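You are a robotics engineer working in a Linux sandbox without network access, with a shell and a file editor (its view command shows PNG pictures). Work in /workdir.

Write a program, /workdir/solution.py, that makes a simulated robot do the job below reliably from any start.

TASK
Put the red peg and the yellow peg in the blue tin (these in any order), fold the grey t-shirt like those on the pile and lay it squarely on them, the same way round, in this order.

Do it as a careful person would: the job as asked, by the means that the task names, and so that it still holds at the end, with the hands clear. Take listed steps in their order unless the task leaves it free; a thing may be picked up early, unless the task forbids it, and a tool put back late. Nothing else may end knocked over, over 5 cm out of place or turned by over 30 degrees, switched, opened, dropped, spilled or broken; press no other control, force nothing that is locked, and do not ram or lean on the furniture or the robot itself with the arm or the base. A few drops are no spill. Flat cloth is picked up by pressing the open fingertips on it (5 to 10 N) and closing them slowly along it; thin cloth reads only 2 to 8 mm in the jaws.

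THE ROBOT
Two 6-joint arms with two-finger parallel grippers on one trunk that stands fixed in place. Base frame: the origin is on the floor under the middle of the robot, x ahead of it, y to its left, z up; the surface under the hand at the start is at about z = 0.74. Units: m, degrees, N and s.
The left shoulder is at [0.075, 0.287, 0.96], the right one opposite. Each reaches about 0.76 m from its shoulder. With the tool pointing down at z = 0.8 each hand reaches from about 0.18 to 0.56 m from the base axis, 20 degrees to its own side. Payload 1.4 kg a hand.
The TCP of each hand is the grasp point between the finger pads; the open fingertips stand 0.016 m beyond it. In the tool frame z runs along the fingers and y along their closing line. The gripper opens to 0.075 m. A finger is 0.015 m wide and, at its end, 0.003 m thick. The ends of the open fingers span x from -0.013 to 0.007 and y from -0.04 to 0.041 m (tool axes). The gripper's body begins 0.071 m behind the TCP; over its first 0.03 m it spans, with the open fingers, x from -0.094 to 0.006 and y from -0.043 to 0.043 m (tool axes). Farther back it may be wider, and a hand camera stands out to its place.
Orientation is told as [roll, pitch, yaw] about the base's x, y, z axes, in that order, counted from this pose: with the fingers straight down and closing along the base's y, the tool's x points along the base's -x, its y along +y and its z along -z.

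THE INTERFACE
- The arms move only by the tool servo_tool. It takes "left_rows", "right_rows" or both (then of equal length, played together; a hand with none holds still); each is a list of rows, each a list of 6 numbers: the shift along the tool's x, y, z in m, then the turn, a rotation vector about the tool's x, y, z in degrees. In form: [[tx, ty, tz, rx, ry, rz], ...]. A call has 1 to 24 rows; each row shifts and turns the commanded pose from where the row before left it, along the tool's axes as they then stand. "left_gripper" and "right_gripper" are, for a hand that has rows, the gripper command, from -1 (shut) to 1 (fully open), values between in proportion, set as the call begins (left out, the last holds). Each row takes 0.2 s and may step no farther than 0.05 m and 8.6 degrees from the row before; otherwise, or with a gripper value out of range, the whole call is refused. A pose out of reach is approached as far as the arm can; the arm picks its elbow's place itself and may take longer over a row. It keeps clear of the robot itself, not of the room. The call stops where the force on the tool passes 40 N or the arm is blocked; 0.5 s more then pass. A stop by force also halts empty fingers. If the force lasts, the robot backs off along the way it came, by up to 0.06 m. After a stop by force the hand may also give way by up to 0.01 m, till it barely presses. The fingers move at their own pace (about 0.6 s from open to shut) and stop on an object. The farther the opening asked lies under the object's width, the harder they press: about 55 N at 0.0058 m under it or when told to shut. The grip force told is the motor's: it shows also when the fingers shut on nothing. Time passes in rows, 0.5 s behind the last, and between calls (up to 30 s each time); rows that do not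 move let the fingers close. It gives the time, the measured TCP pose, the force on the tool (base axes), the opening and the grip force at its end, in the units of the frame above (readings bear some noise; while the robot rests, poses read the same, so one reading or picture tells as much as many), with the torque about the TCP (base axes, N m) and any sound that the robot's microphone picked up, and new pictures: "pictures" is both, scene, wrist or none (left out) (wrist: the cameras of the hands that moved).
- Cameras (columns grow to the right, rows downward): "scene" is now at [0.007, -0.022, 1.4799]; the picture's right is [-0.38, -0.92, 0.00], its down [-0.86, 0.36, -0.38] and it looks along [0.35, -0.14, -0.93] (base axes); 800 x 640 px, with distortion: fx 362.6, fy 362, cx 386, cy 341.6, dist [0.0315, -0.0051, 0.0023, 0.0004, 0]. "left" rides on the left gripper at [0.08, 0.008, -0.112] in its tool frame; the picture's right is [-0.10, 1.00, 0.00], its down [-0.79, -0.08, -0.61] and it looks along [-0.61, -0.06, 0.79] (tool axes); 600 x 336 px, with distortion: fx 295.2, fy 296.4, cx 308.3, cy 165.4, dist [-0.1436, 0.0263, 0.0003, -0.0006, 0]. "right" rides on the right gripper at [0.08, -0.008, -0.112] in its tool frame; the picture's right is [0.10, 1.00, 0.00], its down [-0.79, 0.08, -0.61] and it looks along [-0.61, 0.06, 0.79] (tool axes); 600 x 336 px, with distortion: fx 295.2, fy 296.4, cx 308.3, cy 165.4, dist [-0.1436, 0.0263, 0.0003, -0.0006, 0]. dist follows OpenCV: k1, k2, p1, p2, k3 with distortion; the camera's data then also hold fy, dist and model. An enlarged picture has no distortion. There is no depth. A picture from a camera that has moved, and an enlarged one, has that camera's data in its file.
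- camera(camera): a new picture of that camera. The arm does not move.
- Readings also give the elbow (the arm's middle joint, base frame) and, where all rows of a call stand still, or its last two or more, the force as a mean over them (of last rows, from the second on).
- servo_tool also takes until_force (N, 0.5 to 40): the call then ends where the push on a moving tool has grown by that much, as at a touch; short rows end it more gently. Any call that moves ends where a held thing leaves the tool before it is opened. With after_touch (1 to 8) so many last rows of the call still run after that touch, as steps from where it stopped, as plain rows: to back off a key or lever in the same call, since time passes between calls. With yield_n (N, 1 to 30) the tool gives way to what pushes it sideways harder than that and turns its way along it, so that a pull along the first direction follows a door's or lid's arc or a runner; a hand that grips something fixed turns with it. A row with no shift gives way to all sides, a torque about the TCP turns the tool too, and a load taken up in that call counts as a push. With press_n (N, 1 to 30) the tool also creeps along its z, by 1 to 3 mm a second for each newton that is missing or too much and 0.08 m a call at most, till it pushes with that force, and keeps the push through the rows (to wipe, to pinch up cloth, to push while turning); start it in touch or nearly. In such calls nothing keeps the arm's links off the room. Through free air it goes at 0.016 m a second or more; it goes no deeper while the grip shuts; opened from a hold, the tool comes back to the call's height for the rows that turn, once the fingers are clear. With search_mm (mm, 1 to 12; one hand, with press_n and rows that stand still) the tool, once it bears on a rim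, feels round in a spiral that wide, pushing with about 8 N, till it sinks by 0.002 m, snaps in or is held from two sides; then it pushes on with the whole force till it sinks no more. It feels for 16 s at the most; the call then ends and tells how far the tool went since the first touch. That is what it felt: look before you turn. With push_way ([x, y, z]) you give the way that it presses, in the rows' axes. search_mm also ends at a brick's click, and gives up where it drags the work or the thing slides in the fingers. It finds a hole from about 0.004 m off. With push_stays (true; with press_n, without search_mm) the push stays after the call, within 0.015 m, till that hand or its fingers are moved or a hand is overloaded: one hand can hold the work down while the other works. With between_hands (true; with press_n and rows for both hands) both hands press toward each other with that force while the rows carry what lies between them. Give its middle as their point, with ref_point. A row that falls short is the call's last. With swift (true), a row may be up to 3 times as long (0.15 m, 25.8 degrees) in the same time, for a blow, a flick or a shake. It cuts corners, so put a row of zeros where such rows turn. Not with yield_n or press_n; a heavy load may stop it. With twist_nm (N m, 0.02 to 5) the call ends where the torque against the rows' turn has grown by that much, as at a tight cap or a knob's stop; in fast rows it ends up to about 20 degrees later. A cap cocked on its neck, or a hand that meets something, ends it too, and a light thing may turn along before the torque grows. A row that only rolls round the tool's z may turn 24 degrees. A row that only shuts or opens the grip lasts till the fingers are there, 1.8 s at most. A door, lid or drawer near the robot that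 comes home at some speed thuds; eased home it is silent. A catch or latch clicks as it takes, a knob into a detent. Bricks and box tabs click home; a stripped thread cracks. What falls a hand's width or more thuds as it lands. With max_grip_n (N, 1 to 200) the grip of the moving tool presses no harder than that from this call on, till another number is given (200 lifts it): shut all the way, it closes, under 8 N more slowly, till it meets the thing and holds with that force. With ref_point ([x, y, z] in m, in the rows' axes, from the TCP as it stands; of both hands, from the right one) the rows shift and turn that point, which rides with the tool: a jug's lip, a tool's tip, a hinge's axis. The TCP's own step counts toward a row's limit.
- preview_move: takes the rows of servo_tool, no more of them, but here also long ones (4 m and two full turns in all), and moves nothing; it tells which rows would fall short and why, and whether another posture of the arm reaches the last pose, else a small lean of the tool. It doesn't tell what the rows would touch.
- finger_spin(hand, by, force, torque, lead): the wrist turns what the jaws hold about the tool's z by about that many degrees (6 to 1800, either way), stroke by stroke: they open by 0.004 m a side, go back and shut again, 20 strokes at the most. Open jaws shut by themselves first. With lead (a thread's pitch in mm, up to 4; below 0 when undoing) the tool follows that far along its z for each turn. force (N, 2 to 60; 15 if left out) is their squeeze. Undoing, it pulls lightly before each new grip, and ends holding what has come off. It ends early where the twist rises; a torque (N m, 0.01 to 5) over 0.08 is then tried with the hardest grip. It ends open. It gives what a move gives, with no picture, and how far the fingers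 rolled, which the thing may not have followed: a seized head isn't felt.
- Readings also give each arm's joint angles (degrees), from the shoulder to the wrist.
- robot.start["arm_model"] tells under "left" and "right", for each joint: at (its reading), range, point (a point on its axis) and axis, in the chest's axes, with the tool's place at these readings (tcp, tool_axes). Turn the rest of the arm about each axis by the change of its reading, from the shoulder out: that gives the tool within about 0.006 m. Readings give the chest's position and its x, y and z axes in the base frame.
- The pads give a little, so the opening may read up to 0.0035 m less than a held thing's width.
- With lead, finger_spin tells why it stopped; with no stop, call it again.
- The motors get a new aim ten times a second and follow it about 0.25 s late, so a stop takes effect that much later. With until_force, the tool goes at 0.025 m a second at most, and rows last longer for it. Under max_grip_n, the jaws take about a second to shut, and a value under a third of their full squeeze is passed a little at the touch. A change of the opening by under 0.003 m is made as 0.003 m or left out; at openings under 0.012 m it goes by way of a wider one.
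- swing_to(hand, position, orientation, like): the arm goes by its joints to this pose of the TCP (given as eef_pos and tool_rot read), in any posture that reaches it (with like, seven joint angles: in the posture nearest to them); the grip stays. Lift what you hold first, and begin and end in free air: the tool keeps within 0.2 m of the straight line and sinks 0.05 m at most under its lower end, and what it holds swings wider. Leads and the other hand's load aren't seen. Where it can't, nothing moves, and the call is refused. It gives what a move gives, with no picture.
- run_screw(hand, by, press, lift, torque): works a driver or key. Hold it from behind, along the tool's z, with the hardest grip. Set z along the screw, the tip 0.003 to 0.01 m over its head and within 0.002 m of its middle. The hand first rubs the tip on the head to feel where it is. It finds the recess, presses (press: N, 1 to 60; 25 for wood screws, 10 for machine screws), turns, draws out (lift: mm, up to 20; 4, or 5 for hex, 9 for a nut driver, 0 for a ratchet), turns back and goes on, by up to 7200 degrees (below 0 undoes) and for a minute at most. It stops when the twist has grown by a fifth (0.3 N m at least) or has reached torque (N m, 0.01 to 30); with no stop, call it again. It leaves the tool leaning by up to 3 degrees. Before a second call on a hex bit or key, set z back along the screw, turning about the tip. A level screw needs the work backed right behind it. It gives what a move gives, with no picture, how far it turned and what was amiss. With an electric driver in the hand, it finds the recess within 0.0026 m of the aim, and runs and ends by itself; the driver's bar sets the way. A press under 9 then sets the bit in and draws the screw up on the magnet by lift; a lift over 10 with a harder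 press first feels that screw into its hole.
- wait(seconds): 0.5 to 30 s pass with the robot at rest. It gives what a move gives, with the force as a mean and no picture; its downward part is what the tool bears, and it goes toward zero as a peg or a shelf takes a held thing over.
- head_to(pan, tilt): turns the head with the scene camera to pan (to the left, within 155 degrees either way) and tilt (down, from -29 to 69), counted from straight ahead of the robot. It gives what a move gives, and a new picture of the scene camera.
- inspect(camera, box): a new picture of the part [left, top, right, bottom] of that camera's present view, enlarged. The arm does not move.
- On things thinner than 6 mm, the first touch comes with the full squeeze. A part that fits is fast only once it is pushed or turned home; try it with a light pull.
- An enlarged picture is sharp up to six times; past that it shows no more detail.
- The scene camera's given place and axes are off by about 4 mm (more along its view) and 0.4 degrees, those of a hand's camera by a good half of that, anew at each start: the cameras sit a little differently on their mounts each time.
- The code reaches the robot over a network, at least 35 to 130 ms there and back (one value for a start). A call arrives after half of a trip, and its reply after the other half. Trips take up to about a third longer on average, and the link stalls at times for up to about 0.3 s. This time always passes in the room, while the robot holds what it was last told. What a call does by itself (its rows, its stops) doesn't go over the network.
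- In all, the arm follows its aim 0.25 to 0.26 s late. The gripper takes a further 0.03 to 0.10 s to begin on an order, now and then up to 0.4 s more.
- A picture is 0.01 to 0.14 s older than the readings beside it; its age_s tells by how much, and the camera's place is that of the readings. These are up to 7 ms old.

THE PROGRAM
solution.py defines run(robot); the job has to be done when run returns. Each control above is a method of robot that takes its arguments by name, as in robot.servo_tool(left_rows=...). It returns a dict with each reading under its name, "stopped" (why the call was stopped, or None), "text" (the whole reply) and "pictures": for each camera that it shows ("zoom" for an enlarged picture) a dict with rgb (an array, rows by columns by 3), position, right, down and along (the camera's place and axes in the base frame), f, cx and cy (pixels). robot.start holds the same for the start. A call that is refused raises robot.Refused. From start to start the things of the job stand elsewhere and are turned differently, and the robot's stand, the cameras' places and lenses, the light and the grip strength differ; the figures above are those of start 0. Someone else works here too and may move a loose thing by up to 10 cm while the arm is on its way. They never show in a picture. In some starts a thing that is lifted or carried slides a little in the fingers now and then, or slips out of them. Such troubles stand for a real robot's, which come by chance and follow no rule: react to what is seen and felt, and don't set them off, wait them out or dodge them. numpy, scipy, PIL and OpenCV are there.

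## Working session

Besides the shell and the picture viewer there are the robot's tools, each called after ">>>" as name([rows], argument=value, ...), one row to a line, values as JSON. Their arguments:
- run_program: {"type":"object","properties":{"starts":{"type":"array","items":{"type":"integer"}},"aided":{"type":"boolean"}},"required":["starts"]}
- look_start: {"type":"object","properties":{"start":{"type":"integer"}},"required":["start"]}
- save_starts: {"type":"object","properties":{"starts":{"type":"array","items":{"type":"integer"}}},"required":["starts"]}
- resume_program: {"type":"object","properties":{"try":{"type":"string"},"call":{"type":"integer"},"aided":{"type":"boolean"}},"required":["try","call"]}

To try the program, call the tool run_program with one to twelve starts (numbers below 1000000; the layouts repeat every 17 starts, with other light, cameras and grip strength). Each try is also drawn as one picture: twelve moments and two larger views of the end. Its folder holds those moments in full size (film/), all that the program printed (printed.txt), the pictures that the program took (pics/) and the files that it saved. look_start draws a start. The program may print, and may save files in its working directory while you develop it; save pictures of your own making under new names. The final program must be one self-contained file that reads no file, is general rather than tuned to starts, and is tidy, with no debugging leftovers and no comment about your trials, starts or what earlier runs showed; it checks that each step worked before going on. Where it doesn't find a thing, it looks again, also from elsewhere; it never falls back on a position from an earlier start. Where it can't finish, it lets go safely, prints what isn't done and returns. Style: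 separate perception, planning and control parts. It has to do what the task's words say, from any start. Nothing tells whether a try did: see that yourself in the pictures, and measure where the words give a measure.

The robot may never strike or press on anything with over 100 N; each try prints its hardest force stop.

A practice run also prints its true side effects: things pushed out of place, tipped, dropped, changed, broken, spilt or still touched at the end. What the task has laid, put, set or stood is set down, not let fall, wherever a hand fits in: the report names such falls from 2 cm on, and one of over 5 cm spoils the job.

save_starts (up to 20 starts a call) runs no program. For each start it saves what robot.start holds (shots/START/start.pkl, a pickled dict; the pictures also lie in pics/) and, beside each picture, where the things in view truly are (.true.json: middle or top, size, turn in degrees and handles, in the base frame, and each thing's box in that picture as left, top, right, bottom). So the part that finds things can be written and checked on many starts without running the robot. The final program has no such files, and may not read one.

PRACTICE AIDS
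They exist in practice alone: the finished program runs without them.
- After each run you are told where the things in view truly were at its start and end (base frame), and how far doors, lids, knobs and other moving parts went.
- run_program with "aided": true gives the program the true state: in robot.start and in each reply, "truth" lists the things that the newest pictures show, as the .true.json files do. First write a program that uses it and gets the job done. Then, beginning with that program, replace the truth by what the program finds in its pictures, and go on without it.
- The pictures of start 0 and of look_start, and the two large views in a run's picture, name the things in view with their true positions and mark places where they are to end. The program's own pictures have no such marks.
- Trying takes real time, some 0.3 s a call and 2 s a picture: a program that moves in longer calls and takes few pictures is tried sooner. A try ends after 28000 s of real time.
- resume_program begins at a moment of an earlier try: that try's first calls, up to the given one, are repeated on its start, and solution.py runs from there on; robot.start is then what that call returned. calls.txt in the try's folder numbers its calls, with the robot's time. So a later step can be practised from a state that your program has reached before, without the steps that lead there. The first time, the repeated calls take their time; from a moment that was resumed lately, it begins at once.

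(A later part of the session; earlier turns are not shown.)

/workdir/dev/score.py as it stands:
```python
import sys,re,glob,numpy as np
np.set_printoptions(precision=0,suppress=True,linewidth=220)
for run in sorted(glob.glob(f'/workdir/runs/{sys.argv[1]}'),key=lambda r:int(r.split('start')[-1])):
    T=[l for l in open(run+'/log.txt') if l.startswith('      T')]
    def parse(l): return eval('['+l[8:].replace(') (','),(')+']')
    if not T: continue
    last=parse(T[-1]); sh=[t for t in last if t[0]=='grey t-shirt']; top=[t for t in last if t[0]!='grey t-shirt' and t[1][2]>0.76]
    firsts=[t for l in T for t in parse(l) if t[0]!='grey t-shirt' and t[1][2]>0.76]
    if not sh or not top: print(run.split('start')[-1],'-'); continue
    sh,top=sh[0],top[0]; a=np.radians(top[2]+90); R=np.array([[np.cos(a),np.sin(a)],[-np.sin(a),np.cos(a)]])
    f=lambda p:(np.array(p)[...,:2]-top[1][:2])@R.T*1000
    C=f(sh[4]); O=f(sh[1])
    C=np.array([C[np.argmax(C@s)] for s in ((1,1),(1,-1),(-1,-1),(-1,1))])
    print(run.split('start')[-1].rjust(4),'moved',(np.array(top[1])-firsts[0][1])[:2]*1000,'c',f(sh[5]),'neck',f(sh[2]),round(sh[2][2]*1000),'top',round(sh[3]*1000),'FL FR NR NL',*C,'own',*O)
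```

```bash
cd /workdir && ls runs | tail -15 && python dev/score.py '046_start*' && wc -l src/*.py
```

```text
045_start5
045_start7
045_start8
046_start0
046_start12
046_start17
046_start2
046_start22
046_start24
046_start36
046_start39
046_start4
046_start5
046_start7
046_start8
   0 moved [0. 0.] c [-0.  5.] neck [106.   2.] 788 top 817 FL FR NR NL [133. 112.] [132. -90.] [-99. -96.] [-108.  102.] own [133.  46.] [135. -36.] [-39.  13.] [-4. 85.]
   2 moved [0. 0.] c [ 1. 21.] neck [102.   6.] 788 top 813 FL FR NR NL [136. 122.] [140. -77.] [-100.  -79.] [-101.  111.] own [137.  51.] [142. -22.] [-16.  40.] [-29. 138.]
   4 moved [-1.  0.] c [-1.  1.] neck [108.  -5.] 789 top 816 FL FR NR NL [137.  99.] [ 126. -101.] [-104.  -99.] [-104.  100.] own [132.  32.] [130. -45.] [-15.  15.] [-15.  13.]
   5 moved [0. 0.] c [4. 4.] neck [106. -12.] 788 top 822 FL FR NR NL [140. 106.] [129. -90.] [-98. -86.] [-96. 107.] own [138.  35.] [127. -33.] [-18. -87.] [-6. 81.]
   7 moved [0. 0.] c [-2. 13.] neck [98.  3.] 788 top 818 FL FR NR NL [134. 121.] [138. -81.] [-103.  -87.] [-106.  105.] own [134.  53.] [134. -23.] [-2. 20.] [-55.  58.]
   8 moved [0. 0.] c [-5. 12.] neck [100.   2.] 788 top 814 FL FR NR NL [129. 118.] [136. -83.] [-102.  -91.] [-110.  101.] own [132.  43.] [131. -26.] [-17.  62.] [-26. 127.]
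  12 moved [0. 0.] c [-8.  1.] neck [ 95. -19.] 789 top 818 FL FR NR NL [124. 116.] [129. -88.] [-109. -101.] [-112.   97.] own [123.  43.] [125. -30.] [-17.  -3.] [-53. 120.]
  17 moved [0. 0.] c [-1. -0.] neck [108. -16.] 788 top 816 FL FR NR NL [129. 103.] [ 123. -104.] [-110.  -97.] [-107.   97.] own [126.  38.] [123. -45.] [-36. -15.] [ 7. 32.]
  22 moved [0. 0.] c [ 6. 11.] neck [107.   5.] 789 top 817 FL FR NR NL [140. 124.] [139. -83.] [-100.  -86.] [-104.  102.] own [141.  62.] [142. -28.] [ 5. 40.] [18. -6.]
  24 moved [0. 0.] c [-5. 11.] neck [95.  8.] 787 top 815 FL FR NR NL [132. 115.] [135. -91.] [-106.  -89.] [-108.  106.] own [133.  50.] [134. -28.] [-18. -55.] [-25. 119.]
  36 moved [0. 0.] c [ 5. 13.] neck [107.   4.] 788 top 814 FL FR NR NL [146. 106.] [143. -86.] [-94. -83.] [-94. 110.] own [140.  31.] [145. -37.] [-26.  11.] [-33. 121.]
  39 moved [0. 0.] c [-1. 10.] neck [99. -5.] 788 top 813 FL FR NR NL [137. 119.] [139. -83.] [-102.  -89.] [-101.  111.] own [137.  53.] [135. -27.] [-24.  25.] [-20. 123.]
  194 src/1_base.py
  504 src/2_see.py
  535 src/3_plan.py
  205 src/4_act.py
  308 src/5_job.py
 1746 total
```

```bash
cd /workdir && cat src/1_base.py src/2_see.py
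```

```text
"""Put two pegs in a tin, fold a t-shirt like those on a pile and lay it on the pile.

The shirt lies face down with its collar away from the robot. Its sides are folded in and its
shoulders are folded over onto its hem, which leaves it face up. It is then turned round on the
table, slid beside the pile and drawn onto the pile by one corner.

Lengths are in m, angles in degrees and forces in N. A garment's own frame has u towards the
collar and v to the left of that.
"""
import re
from contextlib import suppress
from dataclasses import dataclass

import cv2
import numpy as np
from scipy import ndimage
from scipy.optimize import least_squares
from scipy.spatial.transform import Rotation

# ======================================================================================
# The things and the robot
# ======================================================================================

TABLE = 0.74
LAYER = 0.003                              # one thickness of the shirt
PEG_SIZE = np.array([0.076, 0.02, 0.016])
TIN_INSIDE = np.array([0.104, 0.094])
TIN_WALL, TIN_FLOOR, TIN_RIM = 0.003, 0.744, 0.775
FOLDED_SIZE = np.array([0.244, 0.215])
HALF_WIDTH = 0.103                         # of the strip that the folded sides leave; it spreads a little
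PILE_TOP = 0.781
# The left half of the flat shirt, from the hem's corner round the sleeve to the collar.
HALF_SHIRT = np.array([(0, 0.182), (0.288, 0.182), (0.276, 0.216), (0.376, 0.279),
                       (0.386, 0.273), (0.444, 0.169), (0.481, 0.073), (0.495, 0.057),
                       (0.481, 0.03), (0.477, 0)])
SHIRT_LENGTH = HALF_SHIRT[:, 0].max()
STRIP_SIZE = np.array([HALF_SHIRT[-1, 0], 2 * HALF_WIDTH])

SIDE = {"left": 1, "right": -1}
OTHER = {"left": "right", "right": "left"}
SHOULDER = {hand: np.array([0.06, 0.3 * side, 0.96]) for hand, side in SIDE.items()}
PLATE_FRONT, PLATE_TOP, PLATE_HALF_WIDTH = 0.165, 0.877, 0.49    # the space kept round the arms' plate
FULL_OPENING = 0.075
FINGERTIP = np.array([-0.003, 0, 0.016])   # in the tool frame
TOOL_DOWN = np.diag([-1.0, 1.0, -1.0])


class Setback(Exception):
    """A step did not work."""


class Slip(Setback):
    """Cloth has slipped out of a hand."""


# ======================================================================================
# Geometry
# ======================================================================================

def wrap(angle, period=360):
    return (angle + period / 2) % period - period / 2


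def heading(vector):
    return float(np.degrees(np.arctan2(vector[1], vector[0])))


def direction(angle):
    return np.array([np.cos(np.radians(angle)), np.sin(np.radians(angle))])


def distance(a, b):
    """Distance between two points, seen from above."""
    return float(np.hypot(a[0] - b[0], a[1] - b[1]))


def at_height(points, z):
    points = np.asarray(points, float)[..., :2]
    return np.concatenate([points, np.full(points.shape[:-1] + (1,), z)], axis=-1)


def signed_distance(polygon, points):
    """Distances of points from a polygon's outline, negative inside it."""
    edges = np.roll(polygon, -1, axis=0) - polygon
    spokes = np.reshape(points, (-1, 1, 2)) - polygon
    along = np.clip((spokes * edges).sum(-1) / ((edges ** 2).sum(-1) + 1e-18), 0, 1)
    gaps = np.linalg.norm(spokes - along[..., None] * edges, axis=-1).min(axis=1)
    straddles = (spokes[..., 1] < 0) != (spokes[..., 1] < edges[:, 1])
    leftward = edges[:, 0] * spokes[..., 1] > edges[:, 1] * spokes[..., 0]
    inside = (straddles & (leftward == (edges[:, 1] > 0))).sum(axis=1) % 2 == 1
    return np.where(inside, -gaps, gaps)


def along_sides(polygon, spacing=0.003):
    """Points all round a polygon."""
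    return np.vstack([np.linspace(a, b, 1 + int(distance(a, b) / spacing), endpoint=False)
                      for a, b in zip(polygon, np.roll(polygon, -1, axis=0))])


def robust_fit(misfit, guess, spread, scales):
    """Parameters within about spread of guess that make most of misfit's values small."""
    guess, spread = np.asarray(guess, float), np.asarray(spread, float)
    step = np.zeros(len(guess))
    for scale in scales:
        def residuals(step):
            errors = misfit(guess + step * spread) / scale
            return np.r_[0.6 * np.sign(errors) * np.sqrt(np.log1p(errors ** 2)), step]
        step = least_squares(residuals, step, xtol=1e-4, ftol=1e-4, max_nfev=40).x
    return guess + step * spread


@dataclass(frozen=True)
class Frame:
    """A place and a direction on the table."""
    origin: np.ndarray
    yaw: float

    @property
    def axes(self):
        return np.array([direction(self.yaw), direction(self.yaw + 90)])

    def to_base(self, points):
        return self.origin + np.asarray(points, float) @ self.axes

    def to_own(self, points):
        return (np.asarray(points, float)[..., :2] - self.origin) @ self.axes.T


@dataclass(frozen=True)
class Box(Frame):
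    """A rectangle on the table, with its origin in the middle."""
    size: np.ndarray

    def corner(self, signs):
        return self.to_base(np.multiply(signs, self.size) / 2)

    @property
    def polygon(self):
        return self.corner([(1, 1), (-1, 1), (-1, -1), (1, -1)])


def tool_axes(yaw, tilt=0.0, roll=0.0):
    """The tool's axes. Tilt points the fingers along yaw, roll points them to the left of it."""
    angles = np.stack(np.broadcast_arrays(roll, np.negative(tilt), yaw), axis=-1)
    return Rotation.from_euler("xyz", angles, degrees=True).as_matrix() @ TOOL_DOWN


def tip_offset(axes):
    """From the TCP to the middle of the fingertips, at the height of their lower edge."""
    return axes @ FINGERTIP - 0.01 * np.abs(axes[..., 2, :1]) * [0, 0, 1]


@dataclass(frozen=True)
class Pose:
    """Where a hand's fingertips are and how its tool is turned."""
    tip: np.ndarray
    axes: np.ndarray

    @property
    def tcp(self):
        return self.tip - tip_offset(self.axes)

    @property
    def angles(self):
        """Yaw, tilt and roll."""
        roll, pitch, yaw = Rotation.from_matrix(self.axes @ TOOL_DOWN).as_euler("xyz", degrees=True)
        return np.array([yaw, -pitch, roll])

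    def shifted(self, shift):
        return Pose(self.tip + shift, self.axes)

    def raised(self, height):
        return self.shifted([0, 0, height])

    def turn_to(self, other):
        """The rotation vector, about the tool's axes, that gives the other pose's axes."""
        return Rotation.from_matrix(self.axes.T @ other.axes).as_rotvec(degrees=True)

    def towards(self, other, share):
        turn = Rotation.from_rotvec(self.turn_to(other) * share, degrees=True).as_matrix()
        return Pose(self.tip + (other.tip - self.tip) * share, self.axes @ turn)


def shirt_polygon(folds):
    """The shirt's outline; folds tells, for each side that is folded in, how wide it is at hem and shoulder."""
    def half(fold):
        if fold is None:
            return HALF_SHIRT
        shoulder = np.interp(fold[1], HALF_SHIRT[:3:-1, 1], HALF_SHIRT[:3:-1, 0])
        return np.vstack([(0, fold[0]), (shoulder, fold[1]), HALF_SHIRT[6:]])

    return np.vstack([half(folds.get("left")), half(folds.get("right"))[-2::-1] * [1, -1]])


# ======================================================================================
# Perception
# ======================================================================================

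def disc(radius):
    size = 2 * max(1, int(round(radius))) + 1
    return cv2.getStructuringElement(cv2.MORPH_ELLIPSE, (size, size))


def opened(mask, radius):
    return cv2.morphologyEx(mask.astype(np.uint8), cv2.MORPH_OPEN, disc(radius)) > 0


def closed(mask, radius):
    return cv2.morphologyEx(mask.astype(np.uint8), cv2.MORPH_CLOSE, disc(radius)) > 0


def grown(mask, radius):
    return cv2.dilate(mask.astype(np.uint8), disc(radius)) > 0


def contours(mask, least=30):
    """The outer contours of a mask's patches of at least so many pixels, largest first."""
    found, _ = cv2.findContours(mask.astype(np.uint8), cv2.RETR_EXTERNAL, cv2.CHAIN_APPROX_NONE)
    found = sorted(found, key=cv2.contourArea, reverse=True)
    return [contour[:, 0] for contour in found if cv2.contourArea(contour) >= least]


def enclosing_box(points):
    """The smallest rectangle round points, with its u along the longer side."""
    centre, size, angle = cv2.minAreaRect(np.float32(points * 1000))
    yaw = angle if size[0] >= size[1] else angle + 90
    return Box(np.array(centre) / 1000, wrap(yaw, 180), np.sort(size)[::-1] / 1000)


class Picture:
    """A camera's picture, with its geometry and with the colours that tell the things apart.

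    Colours are ratios between channels and are counted from the green table's, so they hold
    in shadow and under a colour cast.
    """

    def __init__(self, data):
        self.position = np.array(data["position"], float)
        self.axes = np.array([data["right"], data["down"], data["along"]], float)
        self.focal = np.array([data["f"], data.get("fy", data["f"])], float)
        self.centre = np.array([data["cx"], data["cy"]], float)
        self.lens = np.array(data.get("dist", np.zeros(5)), float)
        smooth = cv2.GaussianBlur(np.float32(data["rgb"]), (0, 0), 1.0)
        red, green, blue = np.moveaxis(np.log(smooth + 6), -1, 0)
        self.shape, self.brightness = red.shape, red
        greenness = green - (red + blue) / 2
        sample = (greenness > 0.15) & (greenness < 0.35) & (red < green)
        if not sample.any():
            sample = np.ones(self.shape, bool)
        greenness, reddish, yellowish = (channel - np.median(channel[sample])
                                         for channel in (greenness, red - green, green - blue))
        self.table = opened((greenness > -0.11) & (reddish < 0.25), 1)
        self.masks = {"red": (reddish > 0.55) & (reddish - 1.3 * yellowish > 0.55),
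                      "yellow": (yellowish > 0.3) & (reddish > 0.12) & (greenness > 0.02),
                      "orange": (reddish > 0.33) & (yellowish > 0.03),
                      "blue": (reddish + yellowish < -0.33) & (reddish < 0.03)}

    def project(self, points):
        local = (np.asarray(points, float) - self.position) @ self.axes.T
        x, y = np.moveaxis(local[..., :2] / np.maximum(local[..., 2:], 1e-3), -1, 0)
        k1, k2, p1, p2, k3 = self.lens
        r2 = np.minimum(x * x + y * y, 3)
        gain = 1 + r2 * (k1 + r2 * (k2 + r2 * k3))
        bent = [x * gain + 2 * p1 * x * y + p2 * (r2 + 2 * x * x),
                y * gain + 2 * p2 * x * y + p1 * (r2 + 2 * y * y)]
        return np.stack(bent, axis=-1) * self.focal + self.centre

    def rays(self, pixels):
        flat = (np.reshape(pixels, (-1, 1, 2)) - self.centre) / self.focal
        return at_height(cv2.undistortPoints(flat, np.eye(3), self.lens)[:, 0], 1) @ self.axes

    def on_level(self, pixels, z):
        """Where the pixels' rays meet the level z."""
        rays = self.rays(pixels)
        reach = (z - self.position[2]) / np.minimum(rays[:, 2:], -0.02)
        return self.position[:2] + rays[:, :2] * reach

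    def pixels_per_metre(self, point):
        return self.focal[0] / max((point - self.position) @ self.axes[2], 0.05)

    def sample(self, image, points):
        """An image's values at the pixels of points; zero outside the picture."""
        rows_columns = self.project(points)[:, ::-1].T
        return ndimage.map_coordinates(np.float32(image), rows_columns, order=1)

    def filled(self, pixels):
        mask = np.zeros(self.shape, np.uint8)
        cv2.fillPoly(mask, [np.int32(pixels)], 1)
        return mask > 0

    def table_top(self):
        """The part of the picture that the table spans, with what lies on it."""
        patches = contours(opened(self.table, 3), least=0.01 * self.table.size)
        if not patches:
            return np.zeros(self.shape, bool)
        return self.filled(cv2.convexHull(np.vstack(patches)))

    def without_border(self, mask, width=4):
        inner = np.zeros(self.shape, bool)
        inner[width:-width, width:-width] = True
        return mask & inner


# ---------------------------------------------------------------------------- pegs and tin

def find_peg(picture, colour, ground=TABLE):
    """The peg of that colour, taken to lie at that height."""
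    mask = opened(closed(picture.masks[colour] & picture.table_top(), 2), 1)
    boxes = [enclosing_box(picture.on_level(contour, ground + PEG_SIZE[2] / 2)) for contour in contours(mask)]
    pegs = [box for box in boxes if 0.055 < box.size[0] < 0.125 and 0.008 < box.size[1] < 0.05]
    return min(pegs, key=lambda box: abs(box.size[0] - PEG_SIZE[0]), default=None)


def tin_shell(tin):
    """Points round the tin's foot and rim."""
    half = TIN_INSIDE / 2 + TIN_WALL
    corner = half - [(0, 0.008), (0.0024, 0.0024), (0.008, 0)]
    ring = tin.to_base(np.vstack([corner * signs for signs in ((1, 1), (1, -1), (-1, 1), (-1, -1))]))
    return np.vstack([at_height(ring, TABLE), at_height(ring, TIN_RIM)])


def silhouette(picture, points):
    pixels = picture.project(points)
    return pixels[cv2.convexHull(np.float32(pixels), returnPoints=False)[:, 0]]


def convex_part(pixels):
    """Those of a patch's border pixels that lie on its convex hull."""
    hull = np.float64(cv2.convexHull(pixels)[:, 0])
    return pixels[signed_distance(hull, pixels) > -2]


def find_tin(picture):
    """The inside of the blue tin, from a picture of the scene camera."""
    best, best_share = None, 0.55
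    for contour in contours(closed(opened(picture.masks["blue"], 1), 2), least=150):
        rough = enclosing_box(picture.on_level(contour, (TABLE + TIN_RIM) / 2))
        if not 0.08 < rough.size[1] <= rough.size[0] < 0.19:
            continue
        unit = picture.pixels_per_metre(at_height(rough.origin, TABLE))
        patch = picture.filled(contour)
        if picture.table[grown(patch, 0.015 * unit) & ~grown(patch, 0.005 * unit)].mean() < 0.4:
            continue
        edge = convex_part(contour)
        edge = edge[::max(1, len(edge) // 100)]

        def misfit(place):
            shell = silhouette(picture, tin_shell(Frame(place[:2], place[2])))
            return signed_distance(shell, edge) / unit + 0.002      # its colour fades before its edge

        for yaw in (-65, -20, 25, 70):
            place = robust_fit(misfit, [*rough.origin, yaw], [0.02, 0.02, 30], (0.006, 0.002))
            share = np.mean(np.exp(-(misfit(place) / 0.004) ** 2))
            if share > best_share:
                best, best_share = Box(place[:2], wrap(place[2], 180), TIN_INSIDE), share
    return best


def peg_is_in_tin(picture, colour, tin):
    """Whether the peg shows within the tin's rim, and nowhere across it."""
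    rim = picture.project(at_height(tin.polygon, TIN_RIM))
    unit = picture.pixels_per_metre(at_height(tin.origin, TIN_RIM))
    pixels = np.argwhere(opened(picture.masks[colour], 1))[:, ::-1]
    if not len(pixels):
        return False
    gaps = signed_distance(rim, pixels) / unit
< truncated lines 367-386 >
...np.float32(self.contour))
        return np.array([moments["m10"], moments["m01"]]) / moments["m00"]

    def extreme(self, way):
        """The point that lies farthest that way."""
        reach = self.contour @ way
        return self.contour[reach > reach.max() - 0.002].mean(axis=0)


def cloth_mask(picture, unit):
    """What is light and without colour on the table."""
    weight = np.float32(picture.table)
    blur = (int(0.3 * unit) | 1,) * 2
    table_brightness = cv2.blur(picture.brightness * weight, blur) / (cv2.blur(weight, blur) + 1e-6)
    dark = opened(~picture.table & (picture.brightness < table_brightness), 0.012 * unit)
    coloured = grown(opened(np.any(list(picture.masks.values()), axis=0), 0.002 * unit), 2)
    return picture.table_top() & ~picture.table & ~grown(dark, 2) & ~coloured


def cloth_outlines(picture, z, without=None, pieces=False):
    """The garments on the table, largest first; with pieces, also such parts of them as are in view."""
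    unit = picture.pixels_per_metre(np.array([0.45, -0.2, TABLE]))
    cloth = cloth_mask(picture, unit)
    if without is not None:
        cloth &= ~grown(picture.filled(picture.project(at_height(without.contour, without.z))), 0.002 * unit)
    inner = picture.without_border(np.ones(picture.shape, bool))
    bordering = inner & grown(picture.table, 2) & ~grown(~picture.table_top(), 0.004 * unit)
    outlines = []
    for contour in contours(opened(cloth, 0.004 * unit), least=(0.001 if pieces else 0.012) * unit ** 2):
        columns, rows = contour[::max(1, int(0.003 * unit))].T
        on_table = bordering[rows, columns]
        if on_table.mean() > (0.05 if pieces else 0.4) and (pieces or inner[rows, columns].all()):
            points = picture.on_level(np.c_[columns, rows], z)
            outlines.append(Outline(points, points[on_table], z))
    return sorted(outlines, key=lambda outline: -outline.area)


def cloth_edges(picture, z):
    """The points where cloth borders on bare table, also where the arms cut it up in the picture."""
    return np.vstack([np.zeros((0, 2))] + [outline.edge for outline in cloth_outlines(picture, z, pieces=True)])


def find_shirt(picture, z=TABLE + LAYER, pile=None):
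    """The outline of the shirt, however far it is folded; pile is the pile's outline, once known."""
    return next(iter(cloth_outlines(picture, z, pile)), None)


def folds_made(outline):
    """How many of its three folds the shirt has had."""
    if enclosing_box(outline.contour).size[0] < 0.7 * SHIRT_LENGTH:
        return 3
    return int(np.argmin(np.abs(outline.area - np.array([0.195, 0.145, 0.099]))))


def share_on(polygon, points):
    """The share of points that lie on the polygon's outline."""
    return np.mean(np.abs(signed_distance(polygon, points)) < 0.007)


EDGE_SCALES = (0.03, 0.01, 0.003)


def find_flat_shirt(picture):
    """The frame at the middle of the flat shirt's hem, and the shirt's outline."""
    polygon, outline = shirt_polygon({}), find_shirt(picture)
    if outline is None:
        return None
    place = robust_fit(lambda p: signed_distance(polygon, Frame(p[:2], p[2]).to_own(outline.edge)),
                       [*(outline.middle - [SHIRT_LENGTH / 2, 0]), 0], [0.1, 0.1, 30], EDGE_SCALES)
    shirt = Frame(place[:2], place[2])
    if share_on(polygon, shirt.to_own(outline.edge)) < 0.4:
        return None
    whole = shirt.to_base(along_sides(polygon))     # the arms' plate may hide the hem
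    hidden = whole[np.linalg.norm(whole[:, None] - outline.edge, axis=-1).min(axis=1) > 0.012]
    return shirt, Outline(outline.contour, np.vstack([outline.edge, hidden]), outline.z)


def find_half_folded_shirt(picture, expected):
    """The shirt's frame, its outline, and the v of its left fold at hem and shoulder."""
    outline = find_shirt(picture)
    if outline is None:
        return None
    place = robust_fit(
        lambda p: signed_distance(shirt_polygon({"left": p[3:]}), Frame(p[:2], p[2]).to_own(outline.edge)),
        [*expected.origin, expected.yaw, HALF_WIDTH, HALF_WIDTH], [0.05, 0.05, 15, 0.02, 0.02], EDGE_SCALES)
    shirt, left_fold = Frame(place[:2], place[2]), place[3:]
    if share_on(shirt_polygon({"left": left_fold}), shirt.to_own(outline.edge)) < 0.4:
        return None
    return shirt, outline, left_fold


def find_lifted_shirt(picture, expected, side, folds):
    """The shirt's frame while the hands hold up that side of it."""
    polygon, points = shirt_polygon(folds), cloth_edges(picture, TABLE + LAYER)
    own = expected.to_own(points)
    points = points[(SIDE[side] * own[:, 1] < 0.09) & (np.abs(signed_distance(polygon, own)) < 0.06)]
    if len(points) < 60:
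        return None
    place = robust_fit(lambda p: signed_distance(polygon, Frame(p[:2], p[2]).to_own(points)),
                       [*expected.origin, expected.yaw], [0.03, 0.03, 6], EDGE_SCALES)
    shirt = Frame(place[:2], place[2])
    return shirt if share_on(polygon, shirt.to_own(points)) > 0.5 else None


def find_held_fold(picture, expected, side, folds):
    """How wide that side is at hem and shoulder, while the hands still hold it."""
    points = cloth_edges(picture, TABLE + 2 * LAYER)
    points = points[np.abs(signed_distance(shirt_polygon(folds), expected.to_own(points))) < 0.04]
    if len(points) < 60:
        return None

    def misfit(p):
        return signed_distance(shirt_polygon({**folds, side: p[3:]}), Frame(p[:2], p[2]).to_own(points))

    place = robust_fit(misfit, [*expected.origin, expected.yaw, *folds[side]], [0.005, 0.005, 1, 0.02, 0.02], EDGE_SCALES[1:])
    return place[3:] if np.mean(np.abs(misfit(place)) < 0.007) > 0.5 else None


def fit_box(outline, yaw, size):
    """The rectangle along an outline; of its ways round, the one most like that yaw and size."""
    rough = enclosing_box(outline.contour)
    ways = ((wrap(rough.yaw - yaw, 180), rough.size), (wrap(rough.yaw + 90 - yaw, 180), rough.size[::-1]))
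    turn, _ = min(ways, key=lambda way: (way[0] / 30) ** 2 + (distance(way[1], size) / 0.025) ** 2)
    place = robust_fit(lambda p: signed_distance(Box(p[:2], p[2], p[3:]).polygon, outline.edge),
                       [*outline.middle, yaw + turn, *size], [0.05, 0.05, 20, 0.03, 0.03], (0.03, 0.012, 0.005))
    return Box(place[:2], place[2], place[3:])


def find_pile(picture, shirt_at):
    """The rectangle and the outline of the pile, which is apart from the shirt being folded."""
    piles = []
    for outline in cloth_outlines(picture, PILE_TOP - 0.008):
        if signed_distance(outline.contour, shirt_at)[0] < 0:
            continue
        box = fit_box(outline, 0, FOLDED_SIZE)
        if np.abs(box.size - FOLDED_SIZE).max() < 0.045 and share_on(box.polygon, outline.edge) > 0.4:
            middle = box.to_base([(FOLDED_SIZE[0] - box.size[0]) / 3, 0])   # its collar end slopes away
            piles.append((Box(middle, box.yaw, FOLDED_SIZE), outline))
    return min(piles, key=lambda pile: distance(pile[0].origin, shirt_at), default=None)


def find_trailing_corner(picture, expected, pull):
    """The corner of a bundle that is being drawn along pull; the hand may hide the rest."""
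    points = cloth_edges(picture, TABLE + 2 * LAYER)
    points = points[np.linalg.norm(points - expected, axis=1) < 0.12]
    if len(points) < 20:
        return None
    corner = Outline(points, points, TABLE).extreme(-pull)
    return corner if distance(corner, expected) < 0.08 else None


def find_overhang(picture, pile):
    """How far the garments on and beside the pile reach beyond its edges."""
    outlines = [outline for outline in cloth_outlines(picture, PILE_TOP) if distance(outline.middle, pile.origin) < 0.45]
    if not any(distance(outline.middle, pile.origin) < 0.2 for outline in outlines):
        return None
    stack = np.vstack([at_height(pile.polygon, z) for z in (TABLE + 0.01, PILE_TOP + 0.015)])
    allowed = picture.on_level(silhouette(picture, stack), PILE_TOP)
    return float(np.percentile(signed_distance(allowed, np.vstack([outline.edge for outline in outlines])), 98))


def find_hem(picture, expected):
    """The frame at the middle of a strip's near end; the hands may hide the rest of the strip."""
    points = cloth_edges(picture, TABLE + 2 * LAYER)
    points = points[(np.abs(expected.to_own(points) - [0.03, 0]) < [0.13, 0.16]).all(axis=1)]
    if len(points) < 40:
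        return None

    def misfit(place):
        end = np.array([(0, 0.5), (0, -0.5), (1, -0.5), (1, 0.5)]) * [1, place[3]]
        return signed_distance(end, Frame(place[:2], place[2]).to_own(points))

    nearest = expected.to_base([np.percentile(expected.to_own(points)[:, 0], 15), 0])
    place = robust_fit(misfit, [*nearest, expected.yaw, 0.2], [0.03, 0.03, 6, 0.03], (0.02, 0.006))
    return Frame(place[:2], place[2]) if np.mean(np.abs(misfit(place)) < 0.01) > 0.5 else None


def find_far_fold(picture, hem):
    """How far from the hem the fold lies on the left and on the right; the hands may hide the rest."""
    points = hem.to_own(cloth_edges(picture, TABLE + 3 * LAYER))
    u, v = points[(np.abs(points - [FOLDED_SIZE[0], 0]) < [0.05, 0.085]).all(axis=1)].T
    if len(u) < 25:
        return None
    return robust_fit(lambda ends: np.interp(-v, [-0.09, 0.09], ends) - u, [np.median(u)] * 2, [0.03] * 2, EDGE_SCALES)


# ---------------------------------------------------------------------------- from a hand

# Where a hand's own fingers show in its camera, as shares of the picture's width and height.
FINGERS_IN_VIEW = np.array([(0.41, 0.33), (0.625, 0.33), (0.83, 0.74), (0.83, 1), (0.2, 1), (0.2, 0.74)])
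SHUT_FINGERS_IN_VIEW = np.array([(0.47, 0.35), (0.565, 0.35), (0.71, 0.76), (0.72, 1), (0.31, 1), (0.32, 0.76)])


def seen_from(error, tip, points):
    """Points as the readings place them for a hand that is off by error (shift, then turn)."""
    turn = Rotation.from_rotvec(error[3:], degrees=True).as_matrix()
    return (points - tip - error[:3]) @ turn + tip


def hand_error(picture, tip, outline, radius):
    """How a hand is truly shifted and turned from its reading, by where its camera shows an outline."""
    near = np.linalg.norm(outline.edge - tip[:2], axis=1) < radius
    points = at_height(outline.edge[near], outline.z)
    table = np.uint8(closed(picture.table, 2))
    gaps = cv2.distanceTransform(table, cv2.DIST_L2, 5) - cv2.distanceTransform(1 - table, cv2.DIST_L2, 5)
    gaps = cv2.GaussianBlur(np.float64(gaps), (0, 0), 1.5)
    in_view = picture.without_border(~picture.filled(FINGERS_IN_VIEW * picture.shape[::-1]), 12)
    points = points[picture.sample(in_view, points) > 0.5]
    if len(points) < 8:
        return None

    def misfit(error):
        pixels = picture.project(seen_from(error, tip, points))
        return ndimage.map_coordinates(gaps, pixels[:, ::-1].T, order=1, mode="nearest")

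    error = robust_fit(misfit, np.zeros(6), [0.008] * 3 + [3.5] * 3, (50, 20, 10, 5, 2.5))
    trusted = np.mean(np.abs(misfit(error)) < 4) > 0.5 and np.abs(error[:3]).max() < 0.045
    return error if trusted else None


def tin_from_hand(picture, tip, expected):
    """The tin, placed as the readings of the hand whose camera shows it would place it."""
    blue = closed(opened(picture.masks["blue"], 1), 2)
    hidden = (grown(picture.masks["red"] | picture.masks["yellow"], 3)
              | picture.filled(SHUT_FINGERS_IN_VIEW * picture.shape[::-1]))
    parts = contours(blue & picture.table_top(), least=150)
    if not parts:
        return None
    edge = convex_part(np.vstack(parts))
    rough = picture.on_level((edge.min(axis=0) + edge.max(axis=0)) / 2, (TABLE + TIN_RIM) / 2)[0]
    edge = edge[picture.without_border(~hidden)[edge[:, 1], edge[:, 0]]]
    if len(edge) < 40:
        return None
    edge = edge[::max(1, len(edge) // 150)]

    def misfit(place):
        shell = seen_from(np.r_[0, 0, place[3:], 0], tip, tin_shell(Frame(place[:2], place[2])))
        return signed_distance(silhouette(picture, shell), edge)

    best, best_share = None, 0.5
    for guess in (expected.origin, rough):
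        place = robust_fit(misfit, [*guess, expected.yaw, 0, 0, 0],
                           [0.03, 0.03, 10, 0.006, 3, 3], (20, 6, 2))
        share = np.mean(np.abs(misfit(place)) < 2.5)
        if share > best_share:
            best, best_share = Box(place[:2], place[2], TIN_INSIDE), share + 0.1
    return best


def peg_in_hand(picture, colour, middle, along):
    """How far the held peg's middle lies from that point, along the peg; None if not seen."""
    parts = contours(closed(opened(picture.masks[colour], 1), 3), least=100)
    if not parts:
        return None
    across = np.cross(along, picture.position - middle)
    normal = np.cross(across, along)
    rays = picture.rays(np.vstack(parts))
    points = picture.position + rays * ((middle - picture.position) @ normal / (rays @ normal))[:, None]
    points = points[np.abs((points - middle) @ across) < 0.02 * np.linalg.norm(across)]
    if not len(points):
        return None
    ends = np.percentile((points - middle) @ along, [1, 99])
    return float(ends.mean()) if abs(ends[1] - ends[0] - PEG_SIZE[0]) < 0.035 else None


class Eyes:
    """Takes the scene camera's pictures, and looks again when a thing is not found."""

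    HEAD_POSES = ((-20, 62), (0, 55), (-40, 55))

    def __init__(self, robot):
        self.robot = robot
        self.head = None
        self.overview = None

    def whole(self, head=HEAD_POSES[0]):
        if head == self.head:
            reply = self.robot.camera(camera="scene")
        else:
            reply = self.robot.head_to(pan=head[0], tilt=head[1])
        self.head, self.overview = head, Picture(reply["pictures"]["scene"])
        return self.overview

    def close_up(self, place, radius):
        if self.head != self.HEAD_POSES[0]:
            self.whole()
        ring = at_height([place[:2] + radius * direction(a) for a in range(0, 360, 30)], TABLE)
        pixels = self.overview.project(ring)
        limit = np.array(self.overview.shape[::-1])
        low = np.clip(pixels.min(axis=0), 0, limit - 60)
        high = np.clip(pixels.max(axis=0), low + 60, limit)
        reply = self.robot.inspect(camera="scene", box=[int(x) for x in (*low, *high)])
        return Picture(reply["pictures"]["zoom"])

    def glance(self, finder, place, radius):
        """What finder makes of a single picture, taken while the hands hold something."""
        return finder(self.close_up(place, radius))

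    def pictures(self, place, radius):
        if place is not None:
            yield self.close_up(place, radius)
        for head in self.HEAD_POSES:
            yield self.whole(head)

    def find(self, name, finder, place=None, radius=0.35):
        """What finder makes of the first picture that shows the thing."""
        for picture in self.pictures(place, radius):
            found = finder(picture)
            if found is not None:
                return found
        raise Setback(f"the {name} was not found")
```

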